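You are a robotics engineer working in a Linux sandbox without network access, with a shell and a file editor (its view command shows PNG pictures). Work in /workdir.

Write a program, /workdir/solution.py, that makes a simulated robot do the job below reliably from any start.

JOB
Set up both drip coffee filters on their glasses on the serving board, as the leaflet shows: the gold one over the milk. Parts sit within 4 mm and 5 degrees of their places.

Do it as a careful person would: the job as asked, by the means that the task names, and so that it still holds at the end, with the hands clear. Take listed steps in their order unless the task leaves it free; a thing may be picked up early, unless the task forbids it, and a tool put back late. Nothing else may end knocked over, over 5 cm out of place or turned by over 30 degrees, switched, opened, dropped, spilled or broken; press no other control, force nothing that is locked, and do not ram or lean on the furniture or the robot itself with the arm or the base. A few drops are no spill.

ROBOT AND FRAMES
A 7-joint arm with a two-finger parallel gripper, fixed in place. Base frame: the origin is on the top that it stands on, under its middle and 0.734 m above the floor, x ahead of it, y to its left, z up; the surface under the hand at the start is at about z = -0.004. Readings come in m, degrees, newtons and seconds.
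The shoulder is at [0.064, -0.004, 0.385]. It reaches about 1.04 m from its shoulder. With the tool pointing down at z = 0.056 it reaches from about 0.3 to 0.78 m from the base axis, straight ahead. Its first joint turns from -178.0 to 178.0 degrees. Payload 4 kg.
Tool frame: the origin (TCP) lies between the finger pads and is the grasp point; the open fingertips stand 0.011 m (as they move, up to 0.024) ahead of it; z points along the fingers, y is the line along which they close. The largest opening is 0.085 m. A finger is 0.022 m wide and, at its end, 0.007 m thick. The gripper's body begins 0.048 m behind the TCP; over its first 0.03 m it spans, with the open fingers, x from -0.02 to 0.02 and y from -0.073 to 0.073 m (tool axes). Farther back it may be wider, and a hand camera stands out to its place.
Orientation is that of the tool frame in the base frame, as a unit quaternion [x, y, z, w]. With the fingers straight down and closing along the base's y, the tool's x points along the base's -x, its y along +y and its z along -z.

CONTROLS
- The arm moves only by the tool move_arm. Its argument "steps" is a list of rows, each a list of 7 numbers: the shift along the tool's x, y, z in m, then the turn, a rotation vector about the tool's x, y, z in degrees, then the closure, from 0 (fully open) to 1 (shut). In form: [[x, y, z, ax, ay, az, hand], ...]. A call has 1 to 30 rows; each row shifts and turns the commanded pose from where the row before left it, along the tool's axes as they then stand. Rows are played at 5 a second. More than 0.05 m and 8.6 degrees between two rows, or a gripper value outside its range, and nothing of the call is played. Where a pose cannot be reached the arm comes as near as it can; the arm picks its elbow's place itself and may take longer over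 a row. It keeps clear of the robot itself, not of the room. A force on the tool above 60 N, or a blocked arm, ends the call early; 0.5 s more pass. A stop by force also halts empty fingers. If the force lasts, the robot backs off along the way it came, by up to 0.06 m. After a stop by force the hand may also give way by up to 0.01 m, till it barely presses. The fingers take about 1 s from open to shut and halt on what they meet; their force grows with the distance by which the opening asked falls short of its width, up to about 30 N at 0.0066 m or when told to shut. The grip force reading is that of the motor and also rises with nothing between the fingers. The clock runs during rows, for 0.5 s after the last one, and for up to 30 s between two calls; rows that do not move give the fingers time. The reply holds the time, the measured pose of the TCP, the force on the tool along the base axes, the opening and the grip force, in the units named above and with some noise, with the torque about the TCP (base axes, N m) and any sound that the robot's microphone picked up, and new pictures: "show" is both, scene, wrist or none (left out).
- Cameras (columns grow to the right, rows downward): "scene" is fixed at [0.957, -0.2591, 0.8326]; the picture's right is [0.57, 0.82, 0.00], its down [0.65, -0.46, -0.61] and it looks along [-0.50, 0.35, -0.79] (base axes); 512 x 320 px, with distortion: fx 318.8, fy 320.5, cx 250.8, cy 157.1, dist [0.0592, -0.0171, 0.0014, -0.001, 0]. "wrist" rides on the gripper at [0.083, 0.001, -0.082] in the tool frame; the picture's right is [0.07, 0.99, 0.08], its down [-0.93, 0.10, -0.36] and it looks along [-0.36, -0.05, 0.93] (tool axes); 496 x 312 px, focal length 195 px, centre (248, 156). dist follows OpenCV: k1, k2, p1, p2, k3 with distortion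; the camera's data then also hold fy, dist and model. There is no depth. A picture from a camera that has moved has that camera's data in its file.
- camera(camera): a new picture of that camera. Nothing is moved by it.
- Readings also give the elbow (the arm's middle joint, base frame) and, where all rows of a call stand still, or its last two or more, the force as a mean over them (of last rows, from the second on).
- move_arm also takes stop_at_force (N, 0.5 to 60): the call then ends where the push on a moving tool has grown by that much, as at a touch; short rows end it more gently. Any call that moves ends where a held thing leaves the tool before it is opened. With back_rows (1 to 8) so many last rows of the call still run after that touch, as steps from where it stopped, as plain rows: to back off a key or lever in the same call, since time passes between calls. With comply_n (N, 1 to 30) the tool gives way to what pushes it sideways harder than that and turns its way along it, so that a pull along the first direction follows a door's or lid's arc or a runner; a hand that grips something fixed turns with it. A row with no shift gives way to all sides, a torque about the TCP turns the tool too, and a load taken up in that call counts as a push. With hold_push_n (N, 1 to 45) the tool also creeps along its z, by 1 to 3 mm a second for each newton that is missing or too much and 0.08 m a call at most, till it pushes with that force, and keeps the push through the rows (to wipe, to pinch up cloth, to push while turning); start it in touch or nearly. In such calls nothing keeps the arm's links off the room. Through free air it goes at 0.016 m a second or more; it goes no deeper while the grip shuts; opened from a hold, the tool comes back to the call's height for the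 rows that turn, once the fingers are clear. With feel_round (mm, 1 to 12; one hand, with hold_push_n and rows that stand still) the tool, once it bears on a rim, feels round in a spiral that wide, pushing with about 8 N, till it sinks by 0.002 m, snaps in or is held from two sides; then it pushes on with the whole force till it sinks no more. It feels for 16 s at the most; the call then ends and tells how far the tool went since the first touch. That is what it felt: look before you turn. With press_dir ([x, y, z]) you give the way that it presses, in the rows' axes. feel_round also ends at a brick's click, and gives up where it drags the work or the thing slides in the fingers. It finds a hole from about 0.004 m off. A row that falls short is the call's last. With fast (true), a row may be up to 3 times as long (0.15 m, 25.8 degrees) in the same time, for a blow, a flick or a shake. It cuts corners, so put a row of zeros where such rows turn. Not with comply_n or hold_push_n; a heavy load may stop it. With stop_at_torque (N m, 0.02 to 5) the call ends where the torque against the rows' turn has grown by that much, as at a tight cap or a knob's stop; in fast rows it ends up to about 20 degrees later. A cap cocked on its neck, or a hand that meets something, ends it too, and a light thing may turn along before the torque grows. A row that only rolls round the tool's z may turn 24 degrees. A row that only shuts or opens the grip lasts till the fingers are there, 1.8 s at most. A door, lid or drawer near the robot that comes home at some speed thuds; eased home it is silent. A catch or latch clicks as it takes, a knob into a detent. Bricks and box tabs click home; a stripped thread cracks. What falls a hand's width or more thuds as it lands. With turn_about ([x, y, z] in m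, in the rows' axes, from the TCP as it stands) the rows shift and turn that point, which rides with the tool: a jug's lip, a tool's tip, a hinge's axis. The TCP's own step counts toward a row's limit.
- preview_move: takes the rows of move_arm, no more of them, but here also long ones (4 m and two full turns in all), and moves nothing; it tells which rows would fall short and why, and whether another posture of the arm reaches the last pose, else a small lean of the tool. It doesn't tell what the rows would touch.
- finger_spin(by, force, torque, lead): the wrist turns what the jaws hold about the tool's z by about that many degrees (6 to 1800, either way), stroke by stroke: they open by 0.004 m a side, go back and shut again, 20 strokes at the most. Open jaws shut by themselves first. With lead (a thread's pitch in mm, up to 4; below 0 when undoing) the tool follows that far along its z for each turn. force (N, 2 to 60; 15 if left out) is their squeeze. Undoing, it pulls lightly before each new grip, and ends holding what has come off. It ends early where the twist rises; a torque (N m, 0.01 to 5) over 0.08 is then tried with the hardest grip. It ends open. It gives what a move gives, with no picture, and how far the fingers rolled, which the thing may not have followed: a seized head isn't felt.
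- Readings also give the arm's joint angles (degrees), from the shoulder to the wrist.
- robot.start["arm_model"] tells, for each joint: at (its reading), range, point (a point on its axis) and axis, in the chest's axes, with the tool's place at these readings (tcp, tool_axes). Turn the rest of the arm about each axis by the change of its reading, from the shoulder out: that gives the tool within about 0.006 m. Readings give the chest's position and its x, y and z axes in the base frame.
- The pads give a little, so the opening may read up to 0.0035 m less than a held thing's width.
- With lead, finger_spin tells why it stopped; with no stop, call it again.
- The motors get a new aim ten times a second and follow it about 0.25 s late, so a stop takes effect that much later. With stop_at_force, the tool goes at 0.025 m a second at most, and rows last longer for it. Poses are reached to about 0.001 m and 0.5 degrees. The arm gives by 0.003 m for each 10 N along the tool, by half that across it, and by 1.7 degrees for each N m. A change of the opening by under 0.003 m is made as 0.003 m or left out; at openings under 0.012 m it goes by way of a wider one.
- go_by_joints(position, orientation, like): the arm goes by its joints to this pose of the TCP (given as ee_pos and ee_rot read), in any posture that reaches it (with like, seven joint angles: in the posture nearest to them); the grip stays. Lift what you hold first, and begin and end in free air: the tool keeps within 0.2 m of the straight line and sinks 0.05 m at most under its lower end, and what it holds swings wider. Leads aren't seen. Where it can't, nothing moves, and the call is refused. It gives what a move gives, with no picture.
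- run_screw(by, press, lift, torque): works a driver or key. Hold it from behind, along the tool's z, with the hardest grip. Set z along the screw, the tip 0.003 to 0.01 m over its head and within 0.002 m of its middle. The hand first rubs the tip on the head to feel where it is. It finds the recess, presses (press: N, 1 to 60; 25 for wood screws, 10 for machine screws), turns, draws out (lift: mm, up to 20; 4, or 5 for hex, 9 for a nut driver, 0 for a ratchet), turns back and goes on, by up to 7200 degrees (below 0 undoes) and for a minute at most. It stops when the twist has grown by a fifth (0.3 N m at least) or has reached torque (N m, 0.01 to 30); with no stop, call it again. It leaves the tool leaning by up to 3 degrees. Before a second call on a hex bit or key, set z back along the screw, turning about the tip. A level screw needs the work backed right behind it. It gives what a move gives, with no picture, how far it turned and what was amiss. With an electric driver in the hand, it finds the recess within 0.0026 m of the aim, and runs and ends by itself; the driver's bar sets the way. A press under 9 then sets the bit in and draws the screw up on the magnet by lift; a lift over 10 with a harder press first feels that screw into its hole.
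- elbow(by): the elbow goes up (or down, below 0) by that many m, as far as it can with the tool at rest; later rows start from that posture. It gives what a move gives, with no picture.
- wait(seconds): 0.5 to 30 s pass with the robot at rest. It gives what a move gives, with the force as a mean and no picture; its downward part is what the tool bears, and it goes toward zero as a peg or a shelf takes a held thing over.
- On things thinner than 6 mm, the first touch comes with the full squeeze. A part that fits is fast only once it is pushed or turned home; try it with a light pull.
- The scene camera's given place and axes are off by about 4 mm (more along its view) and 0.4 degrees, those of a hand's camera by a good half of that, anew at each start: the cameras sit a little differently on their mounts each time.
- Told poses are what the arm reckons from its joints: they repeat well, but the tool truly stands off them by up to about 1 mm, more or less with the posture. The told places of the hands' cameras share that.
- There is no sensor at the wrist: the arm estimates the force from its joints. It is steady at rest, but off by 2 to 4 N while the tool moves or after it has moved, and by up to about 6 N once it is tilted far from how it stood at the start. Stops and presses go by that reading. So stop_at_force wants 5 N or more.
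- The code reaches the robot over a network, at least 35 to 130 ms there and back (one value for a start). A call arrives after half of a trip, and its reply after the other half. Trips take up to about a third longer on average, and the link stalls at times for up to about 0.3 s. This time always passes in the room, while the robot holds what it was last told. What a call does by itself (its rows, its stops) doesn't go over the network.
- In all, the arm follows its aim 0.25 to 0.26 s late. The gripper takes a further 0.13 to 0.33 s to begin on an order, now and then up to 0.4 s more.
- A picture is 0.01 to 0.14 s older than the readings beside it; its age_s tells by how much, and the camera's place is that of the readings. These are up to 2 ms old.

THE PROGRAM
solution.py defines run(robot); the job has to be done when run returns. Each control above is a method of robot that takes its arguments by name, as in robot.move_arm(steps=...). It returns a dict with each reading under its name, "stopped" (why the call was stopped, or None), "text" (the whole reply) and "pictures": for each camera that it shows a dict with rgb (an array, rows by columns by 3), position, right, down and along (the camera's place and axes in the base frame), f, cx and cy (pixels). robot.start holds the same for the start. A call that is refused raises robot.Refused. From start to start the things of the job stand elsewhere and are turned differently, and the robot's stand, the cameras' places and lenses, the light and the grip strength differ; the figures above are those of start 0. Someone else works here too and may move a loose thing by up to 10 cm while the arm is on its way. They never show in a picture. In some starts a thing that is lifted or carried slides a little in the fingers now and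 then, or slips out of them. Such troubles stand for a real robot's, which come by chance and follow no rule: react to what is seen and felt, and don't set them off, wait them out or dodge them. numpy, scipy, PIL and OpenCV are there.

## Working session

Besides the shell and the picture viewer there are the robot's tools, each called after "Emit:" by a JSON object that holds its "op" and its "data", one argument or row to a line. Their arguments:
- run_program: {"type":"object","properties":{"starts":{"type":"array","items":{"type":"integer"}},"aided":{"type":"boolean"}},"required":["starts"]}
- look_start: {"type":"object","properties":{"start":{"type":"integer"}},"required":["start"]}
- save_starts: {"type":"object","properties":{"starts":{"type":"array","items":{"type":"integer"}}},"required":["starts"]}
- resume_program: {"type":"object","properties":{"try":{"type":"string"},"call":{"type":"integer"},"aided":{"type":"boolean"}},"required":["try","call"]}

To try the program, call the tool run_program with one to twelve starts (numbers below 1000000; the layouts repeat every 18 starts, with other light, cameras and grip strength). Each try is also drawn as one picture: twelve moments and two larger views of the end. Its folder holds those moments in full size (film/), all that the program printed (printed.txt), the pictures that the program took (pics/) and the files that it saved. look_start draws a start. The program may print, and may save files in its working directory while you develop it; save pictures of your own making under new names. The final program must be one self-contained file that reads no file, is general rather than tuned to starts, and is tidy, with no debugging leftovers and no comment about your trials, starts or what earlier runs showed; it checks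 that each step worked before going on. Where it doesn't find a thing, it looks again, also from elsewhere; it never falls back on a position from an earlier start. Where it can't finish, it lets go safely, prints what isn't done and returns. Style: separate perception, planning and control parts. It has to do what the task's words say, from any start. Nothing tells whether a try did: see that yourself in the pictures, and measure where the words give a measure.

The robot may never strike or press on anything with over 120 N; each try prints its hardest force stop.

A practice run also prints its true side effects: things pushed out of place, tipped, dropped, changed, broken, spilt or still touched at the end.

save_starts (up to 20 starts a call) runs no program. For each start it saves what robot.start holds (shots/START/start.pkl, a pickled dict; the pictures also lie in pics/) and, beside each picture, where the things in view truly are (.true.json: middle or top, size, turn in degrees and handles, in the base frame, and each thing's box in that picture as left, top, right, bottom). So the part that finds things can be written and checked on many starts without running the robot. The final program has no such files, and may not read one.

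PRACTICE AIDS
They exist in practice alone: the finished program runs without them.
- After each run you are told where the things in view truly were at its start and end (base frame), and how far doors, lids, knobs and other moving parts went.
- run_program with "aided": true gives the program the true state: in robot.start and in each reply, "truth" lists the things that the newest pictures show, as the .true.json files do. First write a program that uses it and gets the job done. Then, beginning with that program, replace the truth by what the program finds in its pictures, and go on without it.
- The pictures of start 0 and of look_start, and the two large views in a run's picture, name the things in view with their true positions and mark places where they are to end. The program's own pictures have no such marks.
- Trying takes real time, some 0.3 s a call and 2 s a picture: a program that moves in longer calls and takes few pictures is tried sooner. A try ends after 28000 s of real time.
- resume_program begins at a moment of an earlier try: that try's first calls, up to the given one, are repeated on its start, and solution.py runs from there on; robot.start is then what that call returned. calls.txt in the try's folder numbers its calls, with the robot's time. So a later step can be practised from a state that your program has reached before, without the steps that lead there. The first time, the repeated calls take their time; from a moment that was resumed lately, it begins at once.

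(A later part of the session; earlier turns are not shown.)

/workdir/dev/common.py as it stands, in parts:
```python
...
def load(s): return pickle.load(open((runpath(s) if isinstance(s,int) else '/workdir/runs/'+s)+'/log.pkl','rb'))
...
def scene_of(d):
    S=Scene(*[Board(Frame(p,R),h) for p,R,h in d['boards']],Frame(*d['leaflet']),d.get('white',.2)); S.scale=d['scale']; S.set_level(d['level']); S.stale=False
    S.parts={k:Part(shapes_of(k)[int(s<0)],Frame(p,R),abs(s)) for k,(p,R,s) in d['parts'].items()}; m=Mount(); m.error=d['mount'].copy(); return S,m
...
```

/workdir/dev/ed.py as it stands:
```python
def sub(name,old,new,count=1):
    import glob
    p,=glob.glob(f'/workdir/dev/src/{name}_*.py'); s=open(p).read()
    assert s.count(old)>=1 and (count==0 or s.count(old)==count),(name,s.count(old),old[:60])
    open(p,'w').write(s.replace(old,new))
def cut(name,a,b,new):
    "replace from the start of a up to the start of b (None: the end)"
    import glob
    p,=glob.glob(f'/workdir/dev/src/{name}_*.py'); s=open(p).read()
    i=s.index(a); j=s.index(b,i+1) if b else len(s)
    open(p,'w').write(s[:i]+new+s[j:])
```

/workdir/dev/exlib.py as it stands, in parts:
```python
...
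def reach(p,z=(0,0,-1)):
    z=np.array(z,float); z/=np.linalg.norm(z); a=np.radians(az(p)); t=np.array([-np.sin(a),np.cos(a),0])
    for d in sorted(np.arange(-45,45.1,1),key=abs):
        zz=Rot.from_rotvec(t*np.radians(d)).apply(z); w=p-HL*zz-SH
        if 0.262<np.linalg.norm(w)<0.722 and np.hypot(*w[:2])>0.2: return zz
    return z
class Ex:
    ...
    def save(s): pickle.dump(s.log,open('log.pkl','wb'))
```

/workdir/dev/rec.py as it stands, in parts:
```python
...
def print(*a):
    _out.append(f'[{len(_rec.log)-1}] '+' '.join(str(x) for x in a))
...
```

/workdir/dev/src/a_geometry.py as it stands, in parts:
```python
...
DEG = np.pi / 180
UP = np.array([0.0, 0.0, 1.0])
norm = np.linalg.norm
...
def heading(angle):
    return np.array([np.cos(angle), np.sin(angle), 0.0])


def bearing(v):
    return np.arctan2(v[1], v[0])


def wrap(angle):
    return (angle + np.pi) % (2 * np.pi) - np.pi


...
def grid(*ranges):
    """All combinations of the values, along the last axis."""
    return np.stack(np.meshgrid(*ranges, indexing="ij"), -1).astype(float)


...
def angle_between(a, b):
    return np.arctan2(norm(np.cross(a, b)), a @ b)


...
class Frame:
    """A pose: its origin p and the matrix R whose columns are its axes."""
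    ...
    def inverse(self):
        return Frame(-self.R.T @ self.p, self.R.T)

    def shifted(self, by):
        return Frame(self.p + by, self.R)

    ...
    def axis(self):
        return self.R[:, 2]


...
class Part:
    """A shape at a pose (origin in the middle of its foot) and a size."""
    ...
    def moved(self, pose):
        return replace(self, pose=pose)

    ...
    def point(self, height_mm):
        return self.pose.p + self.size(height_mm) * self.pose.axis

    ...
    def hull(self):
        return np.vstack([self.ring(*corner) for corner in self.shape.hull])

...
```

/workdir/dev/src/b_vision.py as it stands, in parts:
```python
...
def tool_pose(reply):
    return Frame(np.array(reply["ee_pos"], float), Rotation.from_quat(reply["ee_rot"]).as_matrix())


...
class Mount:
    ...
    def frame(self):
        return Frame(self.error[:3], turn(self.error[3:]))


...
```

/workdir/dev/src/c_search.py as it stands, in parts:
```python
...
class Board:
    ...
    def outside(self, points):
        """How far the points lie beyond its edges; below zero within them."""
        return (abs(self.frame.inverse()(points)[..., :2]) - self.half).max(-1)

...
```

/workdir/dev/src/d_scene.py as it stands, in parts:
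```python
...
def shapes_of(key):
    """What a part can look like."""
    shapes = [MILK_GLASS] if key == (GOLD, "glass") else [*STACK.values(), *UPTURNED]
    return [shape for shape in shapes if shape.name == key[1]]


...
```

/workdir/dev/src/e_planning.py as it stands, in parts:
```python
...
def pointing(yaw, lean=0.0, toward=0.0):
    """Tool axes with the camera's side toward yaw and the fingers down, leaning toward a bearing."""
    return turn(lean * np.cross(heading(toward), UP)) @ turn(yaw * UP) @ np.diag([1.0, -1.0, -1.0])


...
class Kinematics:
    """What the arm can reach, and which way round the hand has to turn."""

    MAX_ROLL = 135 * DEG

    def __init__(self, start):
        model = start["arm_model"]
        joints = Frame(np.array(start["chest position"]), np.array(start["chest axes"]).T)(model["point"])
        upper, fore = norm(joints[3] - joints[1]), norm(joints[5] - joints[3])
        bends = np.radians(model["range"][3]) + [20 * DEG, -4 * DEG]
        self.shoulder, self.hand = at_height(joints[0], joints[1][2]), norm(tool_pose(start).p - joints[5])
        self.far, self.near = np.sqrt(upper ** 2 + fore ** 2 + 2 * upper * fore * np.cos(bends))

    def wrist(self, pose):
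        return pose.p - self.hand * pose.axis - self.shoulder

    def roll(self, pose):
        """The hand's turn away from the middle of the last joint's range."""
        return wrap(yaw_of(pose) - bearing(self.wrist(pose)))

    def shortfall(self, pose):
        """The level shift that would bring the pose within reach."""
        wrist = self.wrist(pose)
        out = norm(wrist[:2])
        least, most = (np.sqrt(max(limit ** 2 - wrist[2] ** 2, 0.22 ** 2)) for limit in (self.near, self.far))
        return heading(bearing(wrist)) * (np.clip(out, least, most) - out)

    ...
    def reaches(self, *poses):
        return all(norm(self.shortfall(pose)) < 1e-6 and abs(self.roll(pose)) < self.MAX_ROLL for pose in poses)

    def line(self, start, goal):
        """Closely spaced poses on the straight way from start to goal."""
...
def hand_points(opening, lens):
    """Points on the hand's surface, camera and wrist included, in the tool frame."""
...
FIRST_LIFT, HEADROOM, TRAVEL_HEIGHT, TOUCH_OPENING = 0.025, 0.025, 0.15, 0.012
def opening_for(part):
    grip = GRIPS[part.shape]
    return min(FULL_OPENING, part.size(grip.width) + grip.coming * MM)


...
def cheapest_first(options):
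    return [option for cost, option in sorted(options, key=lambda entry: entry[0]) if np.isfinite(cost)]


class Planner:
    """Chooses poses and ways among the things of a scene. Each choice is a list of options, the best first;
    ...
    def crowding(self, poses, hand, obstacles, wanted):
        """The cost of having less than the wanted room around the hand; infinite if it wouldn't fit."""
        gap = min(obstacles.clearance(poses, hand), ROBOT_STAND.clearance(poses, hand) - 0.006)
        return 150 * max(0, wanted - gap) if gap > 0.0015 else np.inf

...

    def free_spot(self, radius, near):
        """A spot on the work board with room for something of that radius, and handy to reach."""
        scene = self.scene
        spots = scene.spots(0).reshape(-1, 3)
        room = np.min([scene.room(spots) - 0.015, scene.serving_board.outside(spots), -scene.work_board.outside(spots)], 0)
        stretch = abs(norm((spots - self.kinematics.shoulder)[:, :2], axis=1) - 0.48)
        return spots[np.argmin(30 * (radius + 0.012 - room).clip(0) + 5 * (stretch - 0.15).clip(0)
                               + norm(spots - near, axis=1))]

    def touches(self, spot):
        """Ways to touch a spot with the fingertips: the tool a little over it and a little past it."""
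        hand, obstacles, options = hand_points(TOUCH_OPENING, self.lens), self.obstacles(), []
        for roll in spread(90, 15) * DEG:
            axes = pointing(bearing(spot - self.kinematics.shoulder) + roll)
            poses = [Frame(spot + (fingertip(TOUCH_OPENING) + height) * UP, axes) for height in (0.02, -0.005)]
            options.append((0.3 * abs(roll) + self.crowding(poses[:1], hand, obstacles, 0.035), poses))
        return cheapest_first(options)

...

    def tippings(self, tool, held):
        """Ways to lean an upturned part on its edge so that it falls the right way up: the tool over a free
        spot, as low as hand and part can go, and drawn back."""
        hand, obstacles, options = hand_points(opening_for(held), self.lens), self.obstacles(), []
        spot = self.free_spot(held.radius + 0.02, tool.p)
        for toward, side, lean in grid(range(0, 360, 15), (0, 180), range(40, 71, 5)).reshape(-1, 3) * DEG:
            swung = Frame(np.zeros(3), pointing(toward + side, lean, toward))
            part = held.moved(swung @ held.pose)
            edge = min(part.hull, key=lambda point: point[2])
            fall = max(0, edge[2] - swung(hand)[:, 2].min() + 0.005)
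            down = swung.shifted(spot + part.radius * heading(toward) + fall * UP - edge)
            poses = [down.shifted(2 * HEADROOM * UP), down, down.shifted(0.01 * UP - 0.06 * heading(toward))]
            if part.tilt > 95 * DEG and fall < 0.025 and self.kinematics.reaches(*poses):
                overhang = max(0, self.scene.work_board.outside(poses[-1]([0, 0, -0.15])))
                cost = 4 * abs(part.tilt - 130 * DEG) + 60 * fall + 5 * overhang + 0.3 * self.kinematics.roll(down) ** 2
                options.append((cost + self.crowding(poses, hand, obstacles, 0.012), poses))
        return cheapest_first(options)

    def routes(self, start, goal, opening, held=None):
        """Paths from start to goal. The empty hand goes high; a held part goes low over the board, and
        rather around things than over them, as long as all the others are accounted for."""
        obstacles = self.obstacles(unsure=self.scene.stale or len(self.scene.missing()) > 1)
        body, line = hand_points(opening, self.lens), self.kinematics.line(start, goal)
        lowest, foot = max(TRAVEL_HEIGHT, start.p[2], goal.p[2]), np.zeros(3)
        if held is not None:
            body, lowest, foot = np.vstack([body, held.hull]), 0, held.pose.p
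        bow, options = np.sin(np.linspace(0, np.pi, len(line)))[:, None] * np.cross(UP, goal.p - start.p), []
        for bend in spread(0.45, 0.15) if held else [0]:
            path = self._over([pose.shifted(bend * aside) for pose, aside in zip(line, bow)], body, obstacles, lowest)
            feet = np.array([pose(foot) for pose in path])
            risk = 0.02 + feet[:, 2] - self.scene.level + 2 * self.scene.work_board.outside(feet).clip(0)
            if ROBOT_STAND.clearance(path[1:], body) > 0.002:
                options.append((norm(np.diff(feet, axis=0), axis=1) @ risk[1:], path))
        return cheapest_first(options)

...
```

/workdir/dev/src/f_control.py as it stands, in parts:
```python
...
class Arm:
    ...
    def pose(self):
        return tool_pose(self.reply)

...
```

View /workdir/runs/019_start60/film.png

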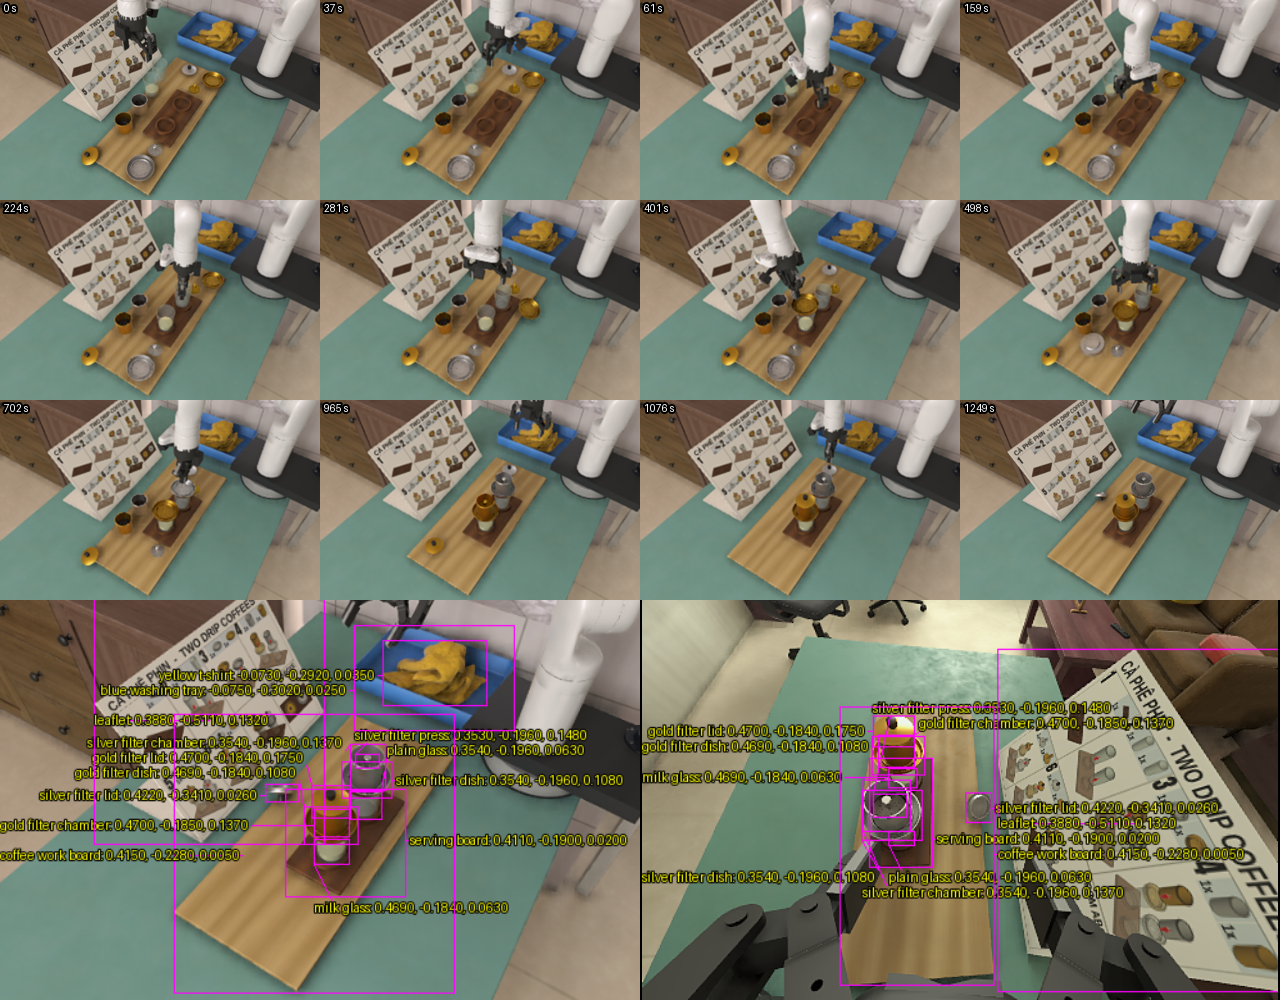

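```bash
cd /workdir/dev && cat common.py | head -40; timeout 100 python - <<'E'
from common import *
L=load('019_start60')
for i in range(560,622):
    n,k,r=L[i]
    if 'joint angles' in r: print(i,n,r['tag'],np.round(r['ee_pos'],3),np.round(r['joint angles']),np.round(r['elbow'],2),np.round(r['ft_force']),(r['stopped'] or '')[:40])
E
```

```text
import os
os.environ.setdefault('OMP_NUM_THREADS','1');os.environ.setdefault('OPENBLAS_NUM_THREADS','1')
import glob,time,pickle,sys
from viz import sheet
for _f in sorted(glob.glob('/workdir/dev/src/[a-y]_*.py')): exec(compile(open(_f).read(),_f,'exec'))
cv2.setNumThreads(1)
np.set_printoptions(suppress=True,linewidth=200,precision=3)
SH={'glass':GLASS,'dish':DISH,'chamber':CHAMBER,'press':PRESS,'lid':LID}
def shape_of(k): return shapes_of(k)[0]
def draw(part,view,n=300,half=None,pts=True):
    half=half or max(part.radius*1.5,part.size(part.shape.hull[-1][1])*.8)
    u=np.array(view.project(part.middle)); r=half*view.f/max(view.camera.inverse()(part.middle)[2],.02); s=n/(2*r)
    M=np.array([[s,0,n/2-s*u[0]],[0,s,n/2-s*u[1]]])
    im=cv2.warpAffine(view.rgb,M,(n,n),flags=cv2.INTER_CUBIC).clip(0,255).astype('u1')
    P,_,f=outline(part.shape,part.scale,part.pose.p[None],part.pose.axis,view,0.8)
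    a,b=view.pixels(P); k=f&(sample(view.free,a,b)>.99)
    if pts:
      for x,y in zip(a[k],b[k]): cv2.circle(im,(int((x*s+M[0,2])*16),int((y*s+M[1,2])*16)),12,(255,0,0),-1,cv2.LINE_AA,4)
    return im
def true_part(t,s):
    sh=SH[t['name'].split()[-1]]
    return Part(sh,Frame(np.array(t['centre'])-UP*sh.hull[-1][1]*MM*s/2),s)
def runpath(s): return sorted(glob.glob(f'/workdir/runs/00[678]_start{s}'))[-1]
def load(s): return pickle.load(open((runpath(s) if isinstance(s,int) else '/workdir/runs/'+s)+'/log.pkl','rb'))
def true_scale(L):
    return np.mean([t['size'][0] for _,_,r in L for t in r.get('truth',[]) if t['name']=='serving board'][:1])/0.2288
def first_truth(L,upto=14):
    T={}
    for _,_,r in L[:upto]:
        for t in r.get('truth',[]): T.setdefault(t['name'],t)
    for _,_,r in L:
        for t in r.get('truth',[]): T.setdefault(t['name'],t)
    return T
def mount_of(s):
    m=Mount(); m.error=pickle.load(open('/workdir/dev/mounts.pkl','rb'))[s].copy(); return m
def nameof(key): return (('milk' if key[0]==GOLD else 'plain')+' glass') if key[1]=='glass' else key[0]+' filter '+key[1]
def keyof(n): return (GOLD if n[:4] in('gold','milk') else SILVER,n.split()[-1])
def scene_of(d):
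    S=Scene(*[Board(Frame(p,R),h) for p,R,h in d['boards']],Frame(*d['leaflet']),d.get('white',.2)); S.scale=d['scale']; S.set_level(d['level']); S.stale=False
    S.parts={k:Part(shapes_of(k)[int(s<0)],Frame(p,R),abs(s)) for k,(p,R,s) in d['parts'].items()}; m=Mount(); m.error=d['mount'].copy(); return S,m
560 move_arm look_again/survey [ 0.669 -0.111  0.22 ] [-16.  52. -12.  61.  10.  68.  81.] [ 0.38 -0.1   0.64] [-1.  0.  0.] 
562 move_arm look_again/survey/travel [ 0.412 -0.192  0.226] [-40.  27. -16. 110.  11.  44. 100.] [ 0.2  -0.13  0.76] [ 0. -1. -0.] 
563 move_arm look_again/survey [ 0.412 -0.192  0.226] [-40.  27. -16. 110.  11.  44. 100.] [ 0.2  -0.13  0.76] [ 0. -1. -1.] 
565 move_arm look_again/survey/travel [ 0.412 -0.191  0.218] [-20.  27.  12. 112.  -9.  43.   9.] [ 0.24 -0.07  0.76] [-0. -1. -1.] 
566 move_arm look_again/survey [ 0.412 -0.191  0.218] [-20.  27.  12. 112.  -9.  43.   9.] [ 0.24 -0.07  0.76] [ 0. -1. -1.] 
568 move_arm look_again/survey/travel [ 0.412 -0.191  0.217] [  1.  31.  42. 112. -28.  47. -82.] [ 0.28 -0.    0.74] [1. 0. 1.] 
569 move_arm look_again/survey [ 0.412 -0.191  0.217] [  1.  31.  42. 112. -28.  47. -82.] [ 0.28 -0.    0.74] [1. 0. 1.] 
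571 move_arm advance/take/close_in/inspect/travel silver lid [ 0.283 -0.262  0.217] [-25.  23.  32. 122. -20.  40. -29.] [ 0.21 -0.08  0.77] [ 0.  0. -1.] 
572 move_arm advance/take/close_in/inspect/travel silver lid [ 0.284 -0.262  0.117] [-36.  37.  19. 126. -33.  22. -18.] [ 0.26 -0.15  0.72] [ 1. -0.  0.] 
573 move_arm advance/take/close_in/inspect silver lid [ 0.284 -0.262  0.117] [-36.  37.  19. 126. -33.  22. -18.] [ 0.26 -0.15  0.72] [ 1. -0. -0.] 
575 move_arm advance/take/close_in/inspect/travel silver lid [ 0.283 -0.263  0.149] [-51.  31.  -2. 125.   3.  24.  62.] [ 0.19 -0.17  0.75] [-0. -1.  0.] 
576 move_arm advance/take/close_in/inspect/travel silver lid [ 0.284 -0.263  0.117] [-51.  36.  -1. 126.   3.  18.  62.] [ 0.21 -0.19  0.73] [-1. -1.  1.] 
577 move_arm advance/take/close_in/inspect silver lid [ 0.284 -0.263  0.117] [-51.  36.  -1. 126.   3.  18.  62.] [ 0.21 -0.19  0.73] [-1. -1.  1.] 
578 move_arm advance/take/close_in/travel silver lid [ 0.284 -0.263  0.117] [-52.  36.  -2. 126.   3.  18.  63.] [ 0.21 -0.2   0.73] [ 0. -1.  0.] 
580 move_arm advance/take/close_in/travel silver lid [ 0.3   -0.289  0.15 ] [-52.  52.  -3.  85.   2.  75.  67.] [ 0.26 -0.27  0.64] [-0.  1. -1.] 
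581 move_arm advance/take/close_in/travel silver lid [ 0.299 -0.289  0.091] [-52.  59.  -3.  85.   3.  70.  66.] [ 0.28 -0.29  0.6 ] [ 0.  1. -2.] 
582 move_arm advance/take silver lid [ 0.284 -0.273  0.058] [-52.  61.  -3.  90.   3.  63.  66.] [ 0.28 -0.29  0.59] [ 0. -2.  0.] 
583 move_arm advance/take silver lid [ 0.285 -0.273  0.058] [-52.  61.  -3.  90.   3.  63.  67.] [ 0.28 -0.29  0.59] [-0. -1. -2.] 
584 move_arm advance/take silver lid [ 0.285 -0.273  0.083] [-52.  58.  -3.  90.   3.  66.  66.] [ 0.28 -0.28  0.61] [-1.  2. -1.] 
585 move_arm advance/take/check_hold silver lid [ 0.285 -0.273  0.083] [-52.  58.  -3.  90.   3.  66.  66.] [ 0.28 -0.28  0.61] [-0.  2. -1.] 
587 move_arm advance/set_aside/tip_over/travel silver lid [ 0.25  -0.281  0.095] [-127.   68.  -44.  131.  -21.    5.  117.] [-0.18 -0.31  0.55] [-0. -4. -0.] stopped in row 15: the arm was blocked (
588 move_arm free_hand [ 0.25  -0.281  0.106] [-127.   66.  -45.  131.  -21.    6.  116.] [-0.18 -0.3   0.56] [-1. -2. -1.] 
589 elbow free_hand [ 0.25  -0.281  0.106] [-102.   53.   -9.  132.  -82.   36.  175.] [-0.01 -0.33  0.64] [ 2. -2. -1.] 
591 move_arm free_hand/set_aside/tip_over/travel [ 0.248 -0.279  0.103] [-128.   67.  -42.  133.  -73.    7.  173.] [-0.18 -0.3   0.55] [ 2. -1. -1.] stopped in row 4: the arm was blocked (u
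592 move_arm free_hand [ 0.248 -0.278  0.113] [-128.   65.  -42.  134.  -67.    7.  166.] [-0.18 -0.29  0.56] [ 2. -2. -2.] 
593 elbow free_hand [ 0.248 -0.278  0.113] [-125.   63.  -38.  134.  -76.   12.  175.] [-0.16 -0.3   0.58] [ 1. -2. -2.] 
595 move_arm free_hand/set_aside/tip_over/travel [ 0.247 -0.278  0.112] [-129.   66.  -42.  134.  -72.    8.  173.] [-0.19 -0.29  0.56] [ 1. -2. -0.] stopped in row 3: the arm was blocked (u
596 move_arm free_hand [ 0.246 -0.278  0.122] [-129.   64.  -43.  134.  -66.    8.  166.] [-0.18 -0.29  0.57] [ 1. -2. -0.] 
597 elbow free_hand [ 0.247 -0.278  0.122] [-126.   62.  -38.  135.  -75.   13.  174.] [-0.16 -0.29  0.59] [ 2. -3.  0.] 
599 move_arm free_hand/set_aside/tip_over/travel [ 0.245 -0.277  0.121] [-130.   65.  -42.  135.  -72.    9.  174.] [-0.19 -0.29  0.57] [ 0. -3. -1.] stopped in row 3: the arm was blocked (u
600 move_arm free_hand [ 0.245 -0.277  0.131] [-130.   63.  -43.  135.  -67.    9.  167.] [-0.19 -0.28  0.58] [ 1. -3. -1.] 
601 elbow free_hand [ 0.245 -0.277  0.131] [-127.   60.  -38.  135.  -75.   15.  175.] [-0.16 -0.29  0.6 ] [-0. -2. -1.] 
603 move_arm free_hand/set_aside/tip_over/travel [ 0.242 -0.277  0.13 ] [-131.   64.  -42.  136.  -73.   10.  175.] [-0.19 -0.28  0.57] [ 1. -3. -0.] stopped in row 3: the arm was blocked (u
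604 move_arm free_hand [ 0.243 -0.277  0.14 ] [-132.   62.  -44.  136.  -67.   10.  167.] [-0.19 -0.27  0.58] [ 1. -2. -1.] 
605 elbow free_hand [ 0.243 -0.277  0.14 ] [-131.   62.  -43.  136.  -69.   11.  170.] [-0.19 -0.27  0.59] [ 1. -2. -2.] 
607 move_arm free_hand/set_aside/tip_over/travel [ 0.242 -0.278  0.139] [-133.   63.  -44.  136.  -70.    9.  172.] [-0.2  -0.27  0.58] [-1. -3.  0.] stopped in row 3: the arm was blocked (u
608 move_arm free_hand [ 0.241 -0.278  0.149] [-133.   61.  -45.  136.  -65.   10.  165.] [-0.2  -0.26  0.59] [ 0. -3. -2.] 
609 elbow free_hand [ 0.241 -0.278  0.149] [-130.   59.  -41.  137.  -72.   14.  173.] [-0.18 -0.27  0.61] [-1. -3. -1.] 
611 move_arm free_hand/set_aside/tip_over/travel [ 0.241 -0.281  0.152] [-135.   62.  -47.  137.  -72.    8.  176.] [-0.21 -0.26  0.58] [ 0. -3.  0.] stopped in row 4: the arm was blocked (u
612 move_arm free_hand [ 0.241 -0.281  0.162] [-135.   60.  -47.  138.  -66.   10.  168.] [-0.2  -0.25  0.6 ] [ 0. -3. -2.] 
613 elbow free_hand [ 0.241 -0.281  0.162] [-134.   60.  -46.  138.  -68.   11.  170.] [-0.2  -0.25  0.6 ] [ 1. -2. -2.] 
615 move_arm free_hand/set_aside/tip_over/travel [ 0.241 -0.281  0.164] [-137.   62.  -49.  138.  -69.    8.  172.] [-0.21 -0.25  0.59] [ 1. -2.  0.] stopped in row 3: the arm was blocked (u
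616 move_arm  [ 0.238 -0.284  0.162] [-137.   61.  -50.  138.  -65.    6.  169.] [-0.21 -0.25  0.59] [ 1. -2. -2.] stopped in row 4: the arm was blocked (u
617 move_arm let_go silver lid [ 0.238 -0.284  0.162] [-137.   61.  -50.  138.  -65.    6.  169.] [-0.21 -0.25  0.59] [ 1. -2. -1.] 
618 move_arm let_go silver lid [ 0.242 -0.281  0.189] [-137.   55.  -51.  138.  -55.   11.  155.] [-0.19 -0.23  0.63] [-1. -2. -1.] 
620 move_arm let_go/inspect/travel silver lid [ 0.241 -0.281  0.191] [-137.   55.  -51.  138.  -56.   12.  155.] [-0.19 -0.23  0.63] [ 1. -3. -1.] stopped in row 2: the arm was blocked (u
621 move_arm  [ 0.24  -0.282  0.319] [-141.   24.  -51.  132.  -48.   44.  133.] [-0.07 -0.1   0.77] [ 0. -2. -2.] 
```

```bash
cd /workdir/dev && cat > elb.py <<'E'
from common import *
np.set_printoptions(precision=2)
def bend(K,pose):
    w=K.wrist(pose); d=norm(w); out=heading(bearing(w))
    a=np.arctan2(w[2],norm(w[:2]))-np.arccos(np.clip((d*d+K.fore**2-K.upper**2)/(2*d*K.fore),-1,1))
    f=np.cos(a)*out+np.sin(a)*UP; n=np.sin(a)*out-np.cos(a)*UP
    return np.arctan2(pose.axis@n,pose.axis@f)/DEG, np.arcsin(pose.axis@np.cross(UP,out))/DEG
rows=[]
for d in sorted(sum((glob.glob('/workdir/runs/'+a+'*') for a in sys.argv[1:]),[])):
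    if not os.path.exists(d+'/log.pkl'): continue
    L=load(d.split('/')[-1]); st=L[0][2]; K=Kinematics(st)
    J=Frame(np.array(st["chest position"]), np.array(st["chest axes"]).T)(st['arm_model']["point"]); K.upper,K.fore=norm(J[3]-J[1]),norm(J[5]-J[3])
    R=[]
    for i,(n,k,r) in enumerate(L):
        if 'joint angles' in r:
            p=tool_pose(r); side=np.cross(UP,heading(bearing(K.wrist(p))))
            R.append((i,(r['elbow']-K.shoulder)@side,r['joint angles'][5],*bend(K,p),r['joint angles'][4]))
    R=np.array(R); rows.append(R); a=R[abs(R[:,1]).argmax()]; b=R[R[:,3].argmin()]
    print(d.split('/')[-1],f"aside {a[1]:.2f}@{a[0]:.0f} j6 {a[2]:.0f} mod {a[3]:.0f},{a[4]:.0f} {L[int(a[0])][2].get('tag','')[-34:]} | minbend {b[3]:.0f},{b[4]:.0f} j6 {b[2]:.0f} {L[int(b[0])][2].get('tag','')[-34:]}")
np.save('elb.npy',np.vstack(rows))
print(J,st['arm_model']['range'],K.near,K.far,K.hand)
E
timeout 500 python elb.py 015 016 019
```

```text
015_start33 aside -0.14@43 j6 50 mod 40,0 take_stock/survey/travel | minbend -1,22 j6 0 advance/take silver dish
015_start34 aside -0.16@42 j6 49 mod 37,-0 take_stock/survey/travel | minbend -3,20 j6 -4 advance/take gold dish
015_start44 aside -0.17@143 j6 -10 mod -3,22 advance/take silver dish | minbend -4,22 j6 -4 advance/take silver dish
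015_start45 aside -0.15@87 j6 48 mod 38,0 take_stock/survey/travel | minbend -3,20 j6 -4 advance/take silver dish
015_start46 aside -0.21@43 j6 55 mod 33,0 take_stock/survey/travel | minbend -8,0 j6 -8 advance/take gold press
015_start47 aside -0.10@117 j6 45 mod 44,6 nce/take/close_in/travel gold dish | minbend -7,0 j6 -6 advance/take gold press
015_start48 aside 0.15@56 j6 47 mod 34,0 take_stock/travel | minbend -6,0 j6 -7 advance/take gold press
015_start49 aside -0.19@43 j6 51 mod 34,0 take_stock/survey/travel | minbend -5,0 j6 -5 advance/take silver press
016_start44 aside -0.31@269 j6 -86 mod 46,-0 close_in/inspect/travel gold press | minbend -3,22 j6 14 advance/take silver dish
016_start45 aside -0.13@42 j6 47 mod 39,-0 take_stock/survey/travel | minbend -4,1 j6 -4 advance/take gold press
016_start46 aside -0.21@44 j6 53 mod 30,0 take_stock/survey/travel | minbend -9,0 j6 -9 advance/take gold press
016_start50 aside -0.16@43 j6 46 mod 34,0 take_stock/survey/travel | minbend -6,0 j6 -6 advance/take silver press
016_start51 aside -0.19@43 j6 58 mod 40,0 take_stock/survey/travel | minbend -0,22 j6 0 advance/take silver dish
016_start52 aside -0.16@155 j6 48 mod 35,0 look_again/survey/travel | minbend -8,-21 j6 -8 advance/take gold dish
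016_start53 aside -0.16@42 j6 49 mod 36,0 take_stock/survey/travel | minbend -2,19 j6 -2 advance/take gold dish
016_start54 aside -0.19@198 j6 50 mod 33,0 look_again/survey/travel | minbend 8,14 j6 9 advance/take silver dish
016_start55 aside -0.14@42 j6 37 mod 27,0 take_stock/survey/travel | minbend -1,0 j6 -1 advance/take gold chamber
016_start56 aside -0.15@43 j6 43 mod 32,0 take_stock/survey/travel | minbend 0,-2 j6 0 advance/take gold press
016_start57 aside -0.13@42 j6 40 mod 31,0 take_stock/survey/travel | minbend -7,-0 j6 -7 advance/take gold press
016_start62 aside -0.17@511 j6 64 mod 50,0 look_again/survey/travel | minbend -3,22 j6 13 advance/take silver dish
019_start58 aside -0.20@46 j6 50 mod 30,0 take_stock/survey/travel | minbend 4,14 j6 4 advance/take gold dish
019_start59 aside -0.15@170 j6 35 mod 34,39 advance/take gold dish | minbend -15,-2 j6 -16 advance/take gold lid
019_start60 aside 0.26@267 j6 -0 mod -34,-58 nce/set_aside/tip_over silver dish | minbend -39,-53 j6 -5 nce/set_aside/tip_over silver dish
019_start61 aside -0.27@179 j6 4 mod 0,56 vance/set_aside/tip_over gold dish | minbend -11,-22 j6 -11 advance/take silver dish
019_start63 aside -0.15@239 j6 50 mod 40,0 look_again/survey/travel | minbend -2,20 j6 -4 advance/take silver dish
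019_start64 aside 0.25@586 j6 1 mod -22,-54 free_hand | minbend -30,-50 j6 -2 ance/set_aside/tip_over silver lid
[[ 0.06 -0.    0.26]
 [ 0.06 -0.01  0.38]
 [ 0.18 -0.03  0.55]
 [ 0.31 -0.04  0.73]
 [ 0.46  0.09  0.65]
 [ 0.53  0.15  0.61]
 [ 0.53  0.15  0.44]] [[-175.0, 175.0], [-126.0, 126.0], [-175.0, 175.0], [2.0, 145.0], [-175.0, 175.0], [-117.0, 117.0], [-175.0, 175.0]] 0.2651518933915826 0.7220459548232617 0.309600394073806
```

```bash
cd /workdir/dev && cp -r src old/src_019 && python - <<'E'
from ed import *
sub('e','''    MAX_ROLL = 135 * DEG
''','''    MAX_ROLL, MAX_SIDE_LEAN = 135 * DEG, 36 * DEG
''')
sub('e','''    def shortfall(self, pose):''','''    def side_lean(self, pose):
        """How far the hand leans out of the upright plane through the wrist. The elbow swings out with it."""
        return np.arcsin(abs(pose.axis @ np.cross(UP, heading(bearing(self.wrist(pose))))))

    def shortfall(self, pose):''')
sub('e','''        return all(norm(self.shortfall(pose)) < 1e-6 and abs(self.roll(pose)) < self.MAX_ROLL for pose in poses)
''','''        return all(norm(self.shortfall(pose)) < 1e-6 and abs(self.roll(pose)) < self.MAX_ROLL
                   and self.side_lean(pose) < self.MAX_SIDE_LEAN for pose in poses)
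''')
cut('e','    def free_spot(self','    def touches(self','''    def free_spot(self, radius, near, reach=0.48):
        """A spot on the work board with room for something of that radius, about that far from the shoulder."""
        scene = self.scene
        spots = scene.spots(0).reshape(-1, 3)
        room = np.min([scene.room(spots) - 0.015, scene.serving_board.outside(spots),
                       -scene.work_board.outside(spots)], 0)
        stretch = abs(norm((spots - self.kinematics.shoulder)[:, :2], axis=1) - reach)
        return spots[np.argmin(30 * (radius + 0.012 - room).clip(0) + 5 * (stretch - 0.15).clip(0)
                               + norm(spots - near, axis=1))]

''')
E
cat > ttip.py <<'E'
from common import *
np.set_printoptions(precision=2)
for d in sorted(glob.glob('/workdir/runs/019*')):
    L=load(d.split('/')[-1]); st=L[0][2]; K=Kinematics(st); lens=tool_pose(st).inverse()(st['pictures']['wrist']['position'])
    for i,(n,k,r) in enumerate(L):
        if n=='preview_move' and r['tag'].startswith('advance/set_aside/tip_over') and 'tip_over' not in L[i-1][2]['tag']:
            S,m=scene_of(r['snap']); P=Planner(S,K,lens); key,(p,R,s)=r['snap']['held']; held=Part(shapes_of(key)[1],Frame(p,R),-s)
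            tool=tool_pose(L[i-1][2]); t=time.time(); o=P.tippings(tool,held)
            print(d[-7:],i,key,len(o),f'{time.time()-t:.1f}s',end=' ')
            if o:
                dn=o[0][1]; part=held.moved(dn@held.pose); way=P.routes(tool,o[0][0],0.047,held)
                print(dn.p,'wrist',K.wrist(dn),'side',round(K.side_lean(dn)/DEG),'lean',round(angle_between(dn.axis,-UP)/DEG),'tilt',round(part.tilt/DEG),'fall',round((part.hull[:,2].min()-S.level)*1000),'way side',way and round(max(map(K.side_lean,way[0]))/DEG))
            else: print()
E
timeout 500 python ttip.py
```

```text
start59 174 ('gold', 'dish') 0 0.1s 
start60 262 ('silver', 'dish') 0 0.1s 
start60 586 ('silver', 'lid') 0 0.1s 
start61 176 ('gold', 'dish') 0 0.1s 
start61 318 ('silver', 'dish') 0 0.1s 
start64 258 ('silver', 'dish') 0 0.1s 
start64 581 ('silver', 'lid') 0 0.1s 
```

```bash
cd /workdir/dev && python - <<'E'
from ed import *
cut('e','    def free_spot(self','    def touches(self','''    def free_spot(self, radius, near):
        """A spot on the work board with room for something of that radius, and handy to reach."""
        scene = self.scene
        spots = scene.spots(0).reshape(-1, 3)
        room = np.min([scene.room(spots) - 0.015, scene.serving_board.outside(spots),
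                       -scene.work_board.outside(spots)], 0)
        stretch = abs(norm((spots - self.kinematics.shoulder)[:, :2], axis=1) - 0.48)
        return spots[np.argmin(30 * (radius + 0.012 - room).clip(0) + 5 * (stretch - 0.15).clip(0)
                               + norm(spots - near, axis=1))]

''')
cut('e','    def tippings(self','    def routes(self','''    def tippings(self, tool, held):
        """Ways to lean an upturned part on its edge so that it falls the right way up: the tool over a free
        spot, as low as hand and part can go, and drawn back."""
        hand, obstacles, options = hand_points(opening_for(held), self.lens), self.obstacles(), []
        board = self.scene.work_board
        spots = np.unique([self.free_spot(held.radius + 0.02, near) for near in [tool.p, *board.corners]], axis=0)
        for toward, side, lean in grid(range(0, 360, 10), (0, 180), range(40, 71, 5)).reshape(-1, 3) * DEG:
            swung = Frame(np.zeros(3), pointing(toward + side, lean, toward))
            part = held.moved(swung @ held.pose)
            edge = min(part.hull, key=lambda point: point[2])
            fall = max(0, edge[2] - swung(hand)[:, 2].min() + 0.005)
            for spot in spots:
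                down = swung.shifted(spot + part.radius * heading(toward) + fall * UP - edge)
                poses = [down.shifted(2 * HEADROOM * UP), down, down.shifted(0.01 * UP - 0.06 * heading(toward))]
                if part.tilt > 95 * DEG and fall < 0.025 and self.kinematics.reaches(*poses):
                    overhang = max(0, board.outside(poses[-1]([0, 0, -0.15])))
                    cost = 4 * abs(part.tilt - 130 * DEG) + 60 * fall + 5 * overhang + 2 * norm(spot - tool.p)
                    options.append((cost + self.crowding(poses, hand, obstacles, 0.012), poses))
        return cheapest_first(options)

''')
E
timeout 500 python ttip.py; sed -i 's/135 \* DEG, 36 \* DEG/135 * DEG, 45 * DEG/' src/e_planning.py;  timeout 500 python ttip.py
```

```text
start59 174 ('gold', 'dish') 0 0.1s 
start60 262 ('silver', 'dish') 0 0.2s 
start60 586 ('silver', 'lid') 0 0.2s 
start61 176 ('gold', 'dish') 0 0.1s 
start61 318 ('silver', 'dish') 0 0.1s 
start64 258 ('silver', 'dish') 0 0.1s 
start64 581 ('silver', 'lid') 0 0.2s 
start59 174 ('gold', 'dish') 0 0.1s 
start60 262 ('silver', 'dish') 2 0.2s [ 0.28 -0.31  0.05] wrist [ 0.   -0.49 -0.2 ] side 44 lean 65 tilt 105 fall 0 way side 44
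start60 586 ('silver', 'lid') 4 0.3s [ 0.23 -0.29  0.05] wrist [-0.06 -0.42 -0.18] side 43 lean 60 tilt 100 fall 0 way side 43
start61 176 ('gold', 'dish') 0 0.1s 
start61 318 ('silver', 'dish') 2 0.1s [ 0.22 -0.26  0.04] wrist [ 0.37 -0.09 -0.19] side 44 lean 60 tilt 105 fall 0 way side 44
start64 258 ('silver', 'dish') 0 0.1s 
start64 581 ('silver', 'lid') 1 0.2s [0.32 0.16 0.03] wrist [ 0.09  0.36 -0.2 ] side 44 lean 60 tilt 99 fall 0 way side 44
```

```bash
cd /workdir/dev && cat > ttip2.py <<'E'
from common import *
np.set_printoptions(precision=2)
for d in sorted(glob.glob('/workdir/runs/019*')):
    L=load(d.split('/')[-1]); st=L[0][2]; K=Kinematics(st); lens=tool_pose(st).inverse()(st['pictures']['wrist']['position'])
    for i,(n,k,r) in enumerate(L):
        if n=='preview_move' and r['tag'].startswith('advance/set_aside/tip_over') and 'tip_over' not in L[i-1][2]['tag']:
            S,m=scene_of(r['snap']); P=Planner(S,K,lens); key,(p,R,s)=r['snap']['held']; held=Part(shapes_of(key)[1],Frame(p,R),-s)
            tool=tool_pose(L[i-1][2]); hand=hand_points(opening_for(held),lens); o=[]
            for side in (0,180):
                for lean in (40,55,70):
                    swung = Frame(np.zeros(3), pointing(side*DEG, lean*DEG, 0)); part = held.moved(swung @ held.pose)
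                    edge = min(part.hull, key=lambda point: point[2]); fall = max(0, edge[2] - swung(hand)[:, 2].min() + 0.005)
                    o.append(f'{side}/{lean}:{part.tilt/DEG:.0f},{fall*1000:.0f}')
            print(d[-7:],key[1],held.pose.axis,'roll',round(K.roll(tool)/DEG),'side',round(K.side_lean(tool)/DEG),*o)
E
timeout 500 python ttip2.py
```

```text
start59 dish [ 0.58  0.   -0.82] roll 68 side 39 0/40:5,0 0/55:20,0 0/70:35,0 180/40:75,0 180/55:90,0 180/70:105,38
start60 dish [-0.64 -0.   -0.77] roll 48 side 29 0/40:80,0 0/55:95,0 0/70:110,6 180/40:0,0 180/55:15,0 180/70:30,24
start60 lid [-0.64  0.   -0.77] roll 69 side 0 0/40:80,0 0/55:95,0 0/70:110,4 180/40:0,0 180/55:15,0 180/70:30,37
start61 dish [-0.64  0.   -0.77] roll 45 side 27 0/40:80,0 0/55:95,0 0/70:110,11 180/40:0,0 180/55:15,0 180/70:30,24
start61 dish [-0.71  0.   -0.71] roll 20 side 14 0/40:85,0 0/55:100,0 0/70:115,13 180/40:5,0 180/55:10,3 180/70:25,27
start64 dish [ 0.57 -0.   -0.82] roll 65 side 30 0/40:5,0 0/55:20,0 0/70:35,0 180/40:75,0 180/55:90,0 180/70:105,38
start64 lid [-0.63  0.   -0.77] roll -57 side 13 0/40:79,0 0/55:94,0 0/70:109,18 180/40:1,0 180/55:16,4 180/70:31,36
```

```bash
cd /workdir/dev && python - <<'E'
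from ed import *
sub('e','''    MAX_ROLL, MAX_SIDE_LEAN = 135 * DEG, 45 * DEG
''','''    MAX_ROLL = 135 * DEG
''')
cut('e','    def side_lean(self','    def shortfall(self','')
sub('e','''        return all(norm(self.shortfall(pose)) < 1e-6 and abs(self.roll(pose)) < self.MAX_ROLL
                   and self.side_lean(pose) < self.MAX_SIDE_LEAN for pose in poses)
''','''        return all(norm(self.shortfall(pose)) < 1e-6 and abs(self.roll(pose)) < self.MAX_ROLL for pose in poses)
''')
cut('e','    def tippings(self','    def routes(self','''    def straying(self, pose):
        """The angle by which the arm is swung away from the work board, toward parts of the room not looked at."""
        toward_board = bearing(self.scene.work_board.frame.p - self.kinematics.shoulder)
        return abs(wrap(bearing(self.kinematics.wrist(pose)) - toward_board))

    def tippings(self, tool, held):
        """Ways to lean an upturned part on its edge so that it falls the right way up: the tool over a free
        spot, as low as hand and part can go, and drawn back."""
        hand, obstacles, options = hand_points(opening_for(held), self.lens), self.obstacles(), []
        board = self.scene.work_board
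        spots = np.unique([self.free_spot(held.radius + 0.02, near) for near in [tool.p, *board.corners]], axis=0)
        for toward, side, lean in grid(range(0, 360, 10), (0, 180), range(50, 71, 5)).reshape(-1, 3) * DEG:
            swung = Frame(np.zeros(3), pointing(toward + side, lean, toward))
            part = held.moved(swung @ held.pose)
            edge = min(part.hull, key=lambda point: point[2])
            fall = max(0, edge[2] - swung(hand)[:, 2].min() + 0.005)
            if part.tilt < 95 * DEG or fall > 0.025:
                continue
            for spot in spots:
                down = swung.shifted(spot + part.radius * heading(toward) + fall * UP - edge)
                poses = [down.shifted(2 * HEADROOM * UP), down, down.shifted(0.01 * UP - 0.06 * heading(toward))]
                straying, overhang = self.straying(poses[-1]), max(0, board.outside(poses[-1]([0, 0, -0.15])))
                if straying < 45 * DEG and self.kinematics.reaches(*poses):
                    cost = 4 * abs(part.tilt - 130 * DEG) + 60 * fall + 5 * overhang + 2 * straying
                    options.append((cost + self.crowding(poses, hand, obstacles, 0.012), poses))
        return cheapest_first(options)

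''')
E
sed -i "s/'side',round(K.side_lean(dn)\/DEG)/'stray',round(P.straying(dn)\/DEG),'roll',round(K.roll(dn)\/DEG),'far',round(norm(dn.p-tool.p),2)/; s/max(map(K.side_lean,way\[0\]))/max(map(P.straying,way[0]))/" ttip.py; timeout 500 python ttip.py
cat > stray.py <<'E'
from common import *
for d in sorted(sum((glob.glob('/workdir/runs/'+a+'*') for a in sys.argv[1:]),[])):
    if not os.path.exists(d+'/log.pkl'): continue
    L=load(d.split('/')[-1]); K=Kinematics(L[0][2]); b=bearing(L[-1][2]['snap']['boards'][0][0]-K.shoulder)
    R=[(abs(wrap(bearing(K.wrist(tool_pose(r)))-b))/DEG,abs((r['elbow']-K.shoulder)@heading(b+np.pi/2)),(r['elbow']-K.shoulder)@heading(b),r['tag'][-30:]) for n,k,r in L[8:] if 'elbow' in r and 'ee_pos' in r]
    a=max(R); c=max(R,key=lambda e:e[1]); e=min(R,key=lambda e:e[2])
    print(d[-11:],f'{a[0]:.0f} {a[3]} | {c[1]:.2f} {c[3]} | {e[2]:.2f} {e[3]}')
E
timeout 300 python stray.py 016 019
```

```text
start59 174 ('gold', 'dish') 1 0.1s [0.7  0.18 0.06] wrist [ 0.64 -0.09 -0.17] stray 15 roll -82 far 0.23 lean 60 tilt 95 fall 13 way side 31
start60 262 ('silver', 'dish') 13 0.1s [ 0.64 -0.23  0.05] wrist [ 0.63  0.05 -0.2 ] stray 37 roll -104 far 0.05 lean 65 tilt 105 fall 0 way side 37
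start60 586 ('silver', 'lid') 27 0.2s [ 0.62 -0.27  0.05] wrist [ 0.29 -0.37 -0.23] stray 19 roll 72 far 0.34 lean 70 tilt 110 fall 4 way side 25
start61 176 ('gold', 'dish') 2 0.1s [ 0.25 -0.26  0.05] wrist [-0.07 -0.3  -0.18] stray 30 roll 114 far 0.19 lean 60 tilt 100 fall 0 way side 30
start61 318 ('silver', 'dish') 3 0.1s [ 0.22 -0.25  0.05] wrist [-0.09 -0.29 -0.16] stray 33 roll 117 far 0.05 lean 55 tilt 100 fall 0 way side 33
start64 258 ('silver', 'dish') 10 0.1s [0.69 0.01 0.07] wrist [ 0.58 -0.27 -0.19] stray 36 roll -76 far 0.05 lean 65 tilt 100 fall 25 way side 36
start64 581 ('silver', 'lid') 30 0.2s [0.68 0.11 0.03] wrist [ 0.39  0.25 -0.2 ] stray 21 roll -62 far 0.23 lean 60 tilt 99 fall 0 way side 22
016_start44 54 ke/close_in/travel silver dish | 0.36 look_again/survey/travel | 0.03 look_again/survey/travel
016_start45 36 advance/take gold lid | 0.26 advance/take silver dish | 0.08 look_again/survey/travel
016_start46 50 take/close_in/travel gold dish | 0.31 advance/take gold dish | 0.08 take_stock/survey/travel
016_start50 37 ake/close_in/travel silver lid | 0.26 ke/close_in/travel silver dish | 0.08 take_stock/survey/travel
016_start51 59 ance/take/close_in silver dish | 0.35 advance/take silver dish | 0.05 ke/close_in/travel silver dish
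016_start52 42 dvance/take/close_in gold dish | 0.28 take/close_in/travel gold dish | 0.07 look_again/survey/travel
016_start53 35 advance/take gold lid | 0.26 ke/close_in/travel silver dish | 0.08 look_again/survey/travel
016_start54 29 ke/close_in/travel silver dish | 0.23 advance/take silver dish | 0.05 look_again/survey/travel
016_start55 40 ake/close_in/travel gold press | 0.24 advance/take gold press | 0.06 take_stock/survey/travel
016_start56 40 ake/close_in/travel silver lid | 0.22 ke/close_in/travel silver dish | 0.06 take_stock/survey/travel
016_start57 36 advance/take/close_in gold lid | 0.25 advance/take gold dish | 0.05 take_stock/survey/travel
016_start62 54 ke/close_in/travel silver dish | 0.29 advance/take silver dish | 0.08 look_again/survey/travel
019_start58 32 take/close_in/travel gold dish | 0.24 advance/take gold dish | 0.06 look_again/survey/travel
019_start59 57 ance/take/close_in silver dish | 0.35 advance/take silver dish | 0.04 ke/close_in/travel silver dish
019_start60 69 hand/set_aside/tip_over/travel | 0.42 free_hand | -0.09 
019_start61 90 set_aside/tip_over silver dish | 0.42 e/set_aside/tip_over gold dish | 0.03 look_again/survey
019_start63 36 vance/take/check_hold gold lid | 0.26 advance/take silver dish | 0.07 look_again/survey/travel
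019_start64 51 dvance/take/close_in gold dish | 0.38 free_hand | 0.05 look_again/survey/travel
```

```bash
cd /workdir/dev && grep -n "straying\|side_lean\|barred" src/*.py | cut -c1-150; cat ed.py
```

```text
src/e_planning.py:287:    def straying(self, pose):
src/e_planning.py:308:                straying, overhang = self.straying(poses[-1]), max(0, board.outside(poses[-1]([0, 0, -0.15])))
src/e_planning.py:309:                if straying < 45 * DEG and self.kinematics.reaches(*poses):
src/e_planning.py:310:                    cost = 4 * abs(part.tilt - 130 * DEG) + 60 * fall + 5 * overhang + 2 * straying
def sub(name,old,new,count=1):
    import glob
    p,=glob.glob(f'/workdir/dev/src/{name}_*.py'); s=open(p).read()
    assert s.count(old)>=1 and (count==0 or s.count(old)==count),(name,s.count(old),old[:60])
    open(p,'w').write(s.replace(old,new))
def cut(name,a,b,new):
    "replace from the start of a up to the start of b (None: the end)"
    import glob
    p,=glob.glob(f'/workdir/dev/src/{name}_*.py'); s=open(p).read()
    i=s.index(a); j=s.index(b,i+1) if b else len(s)
    open(p,'w').write(s[:i]+new+s[j:])
```

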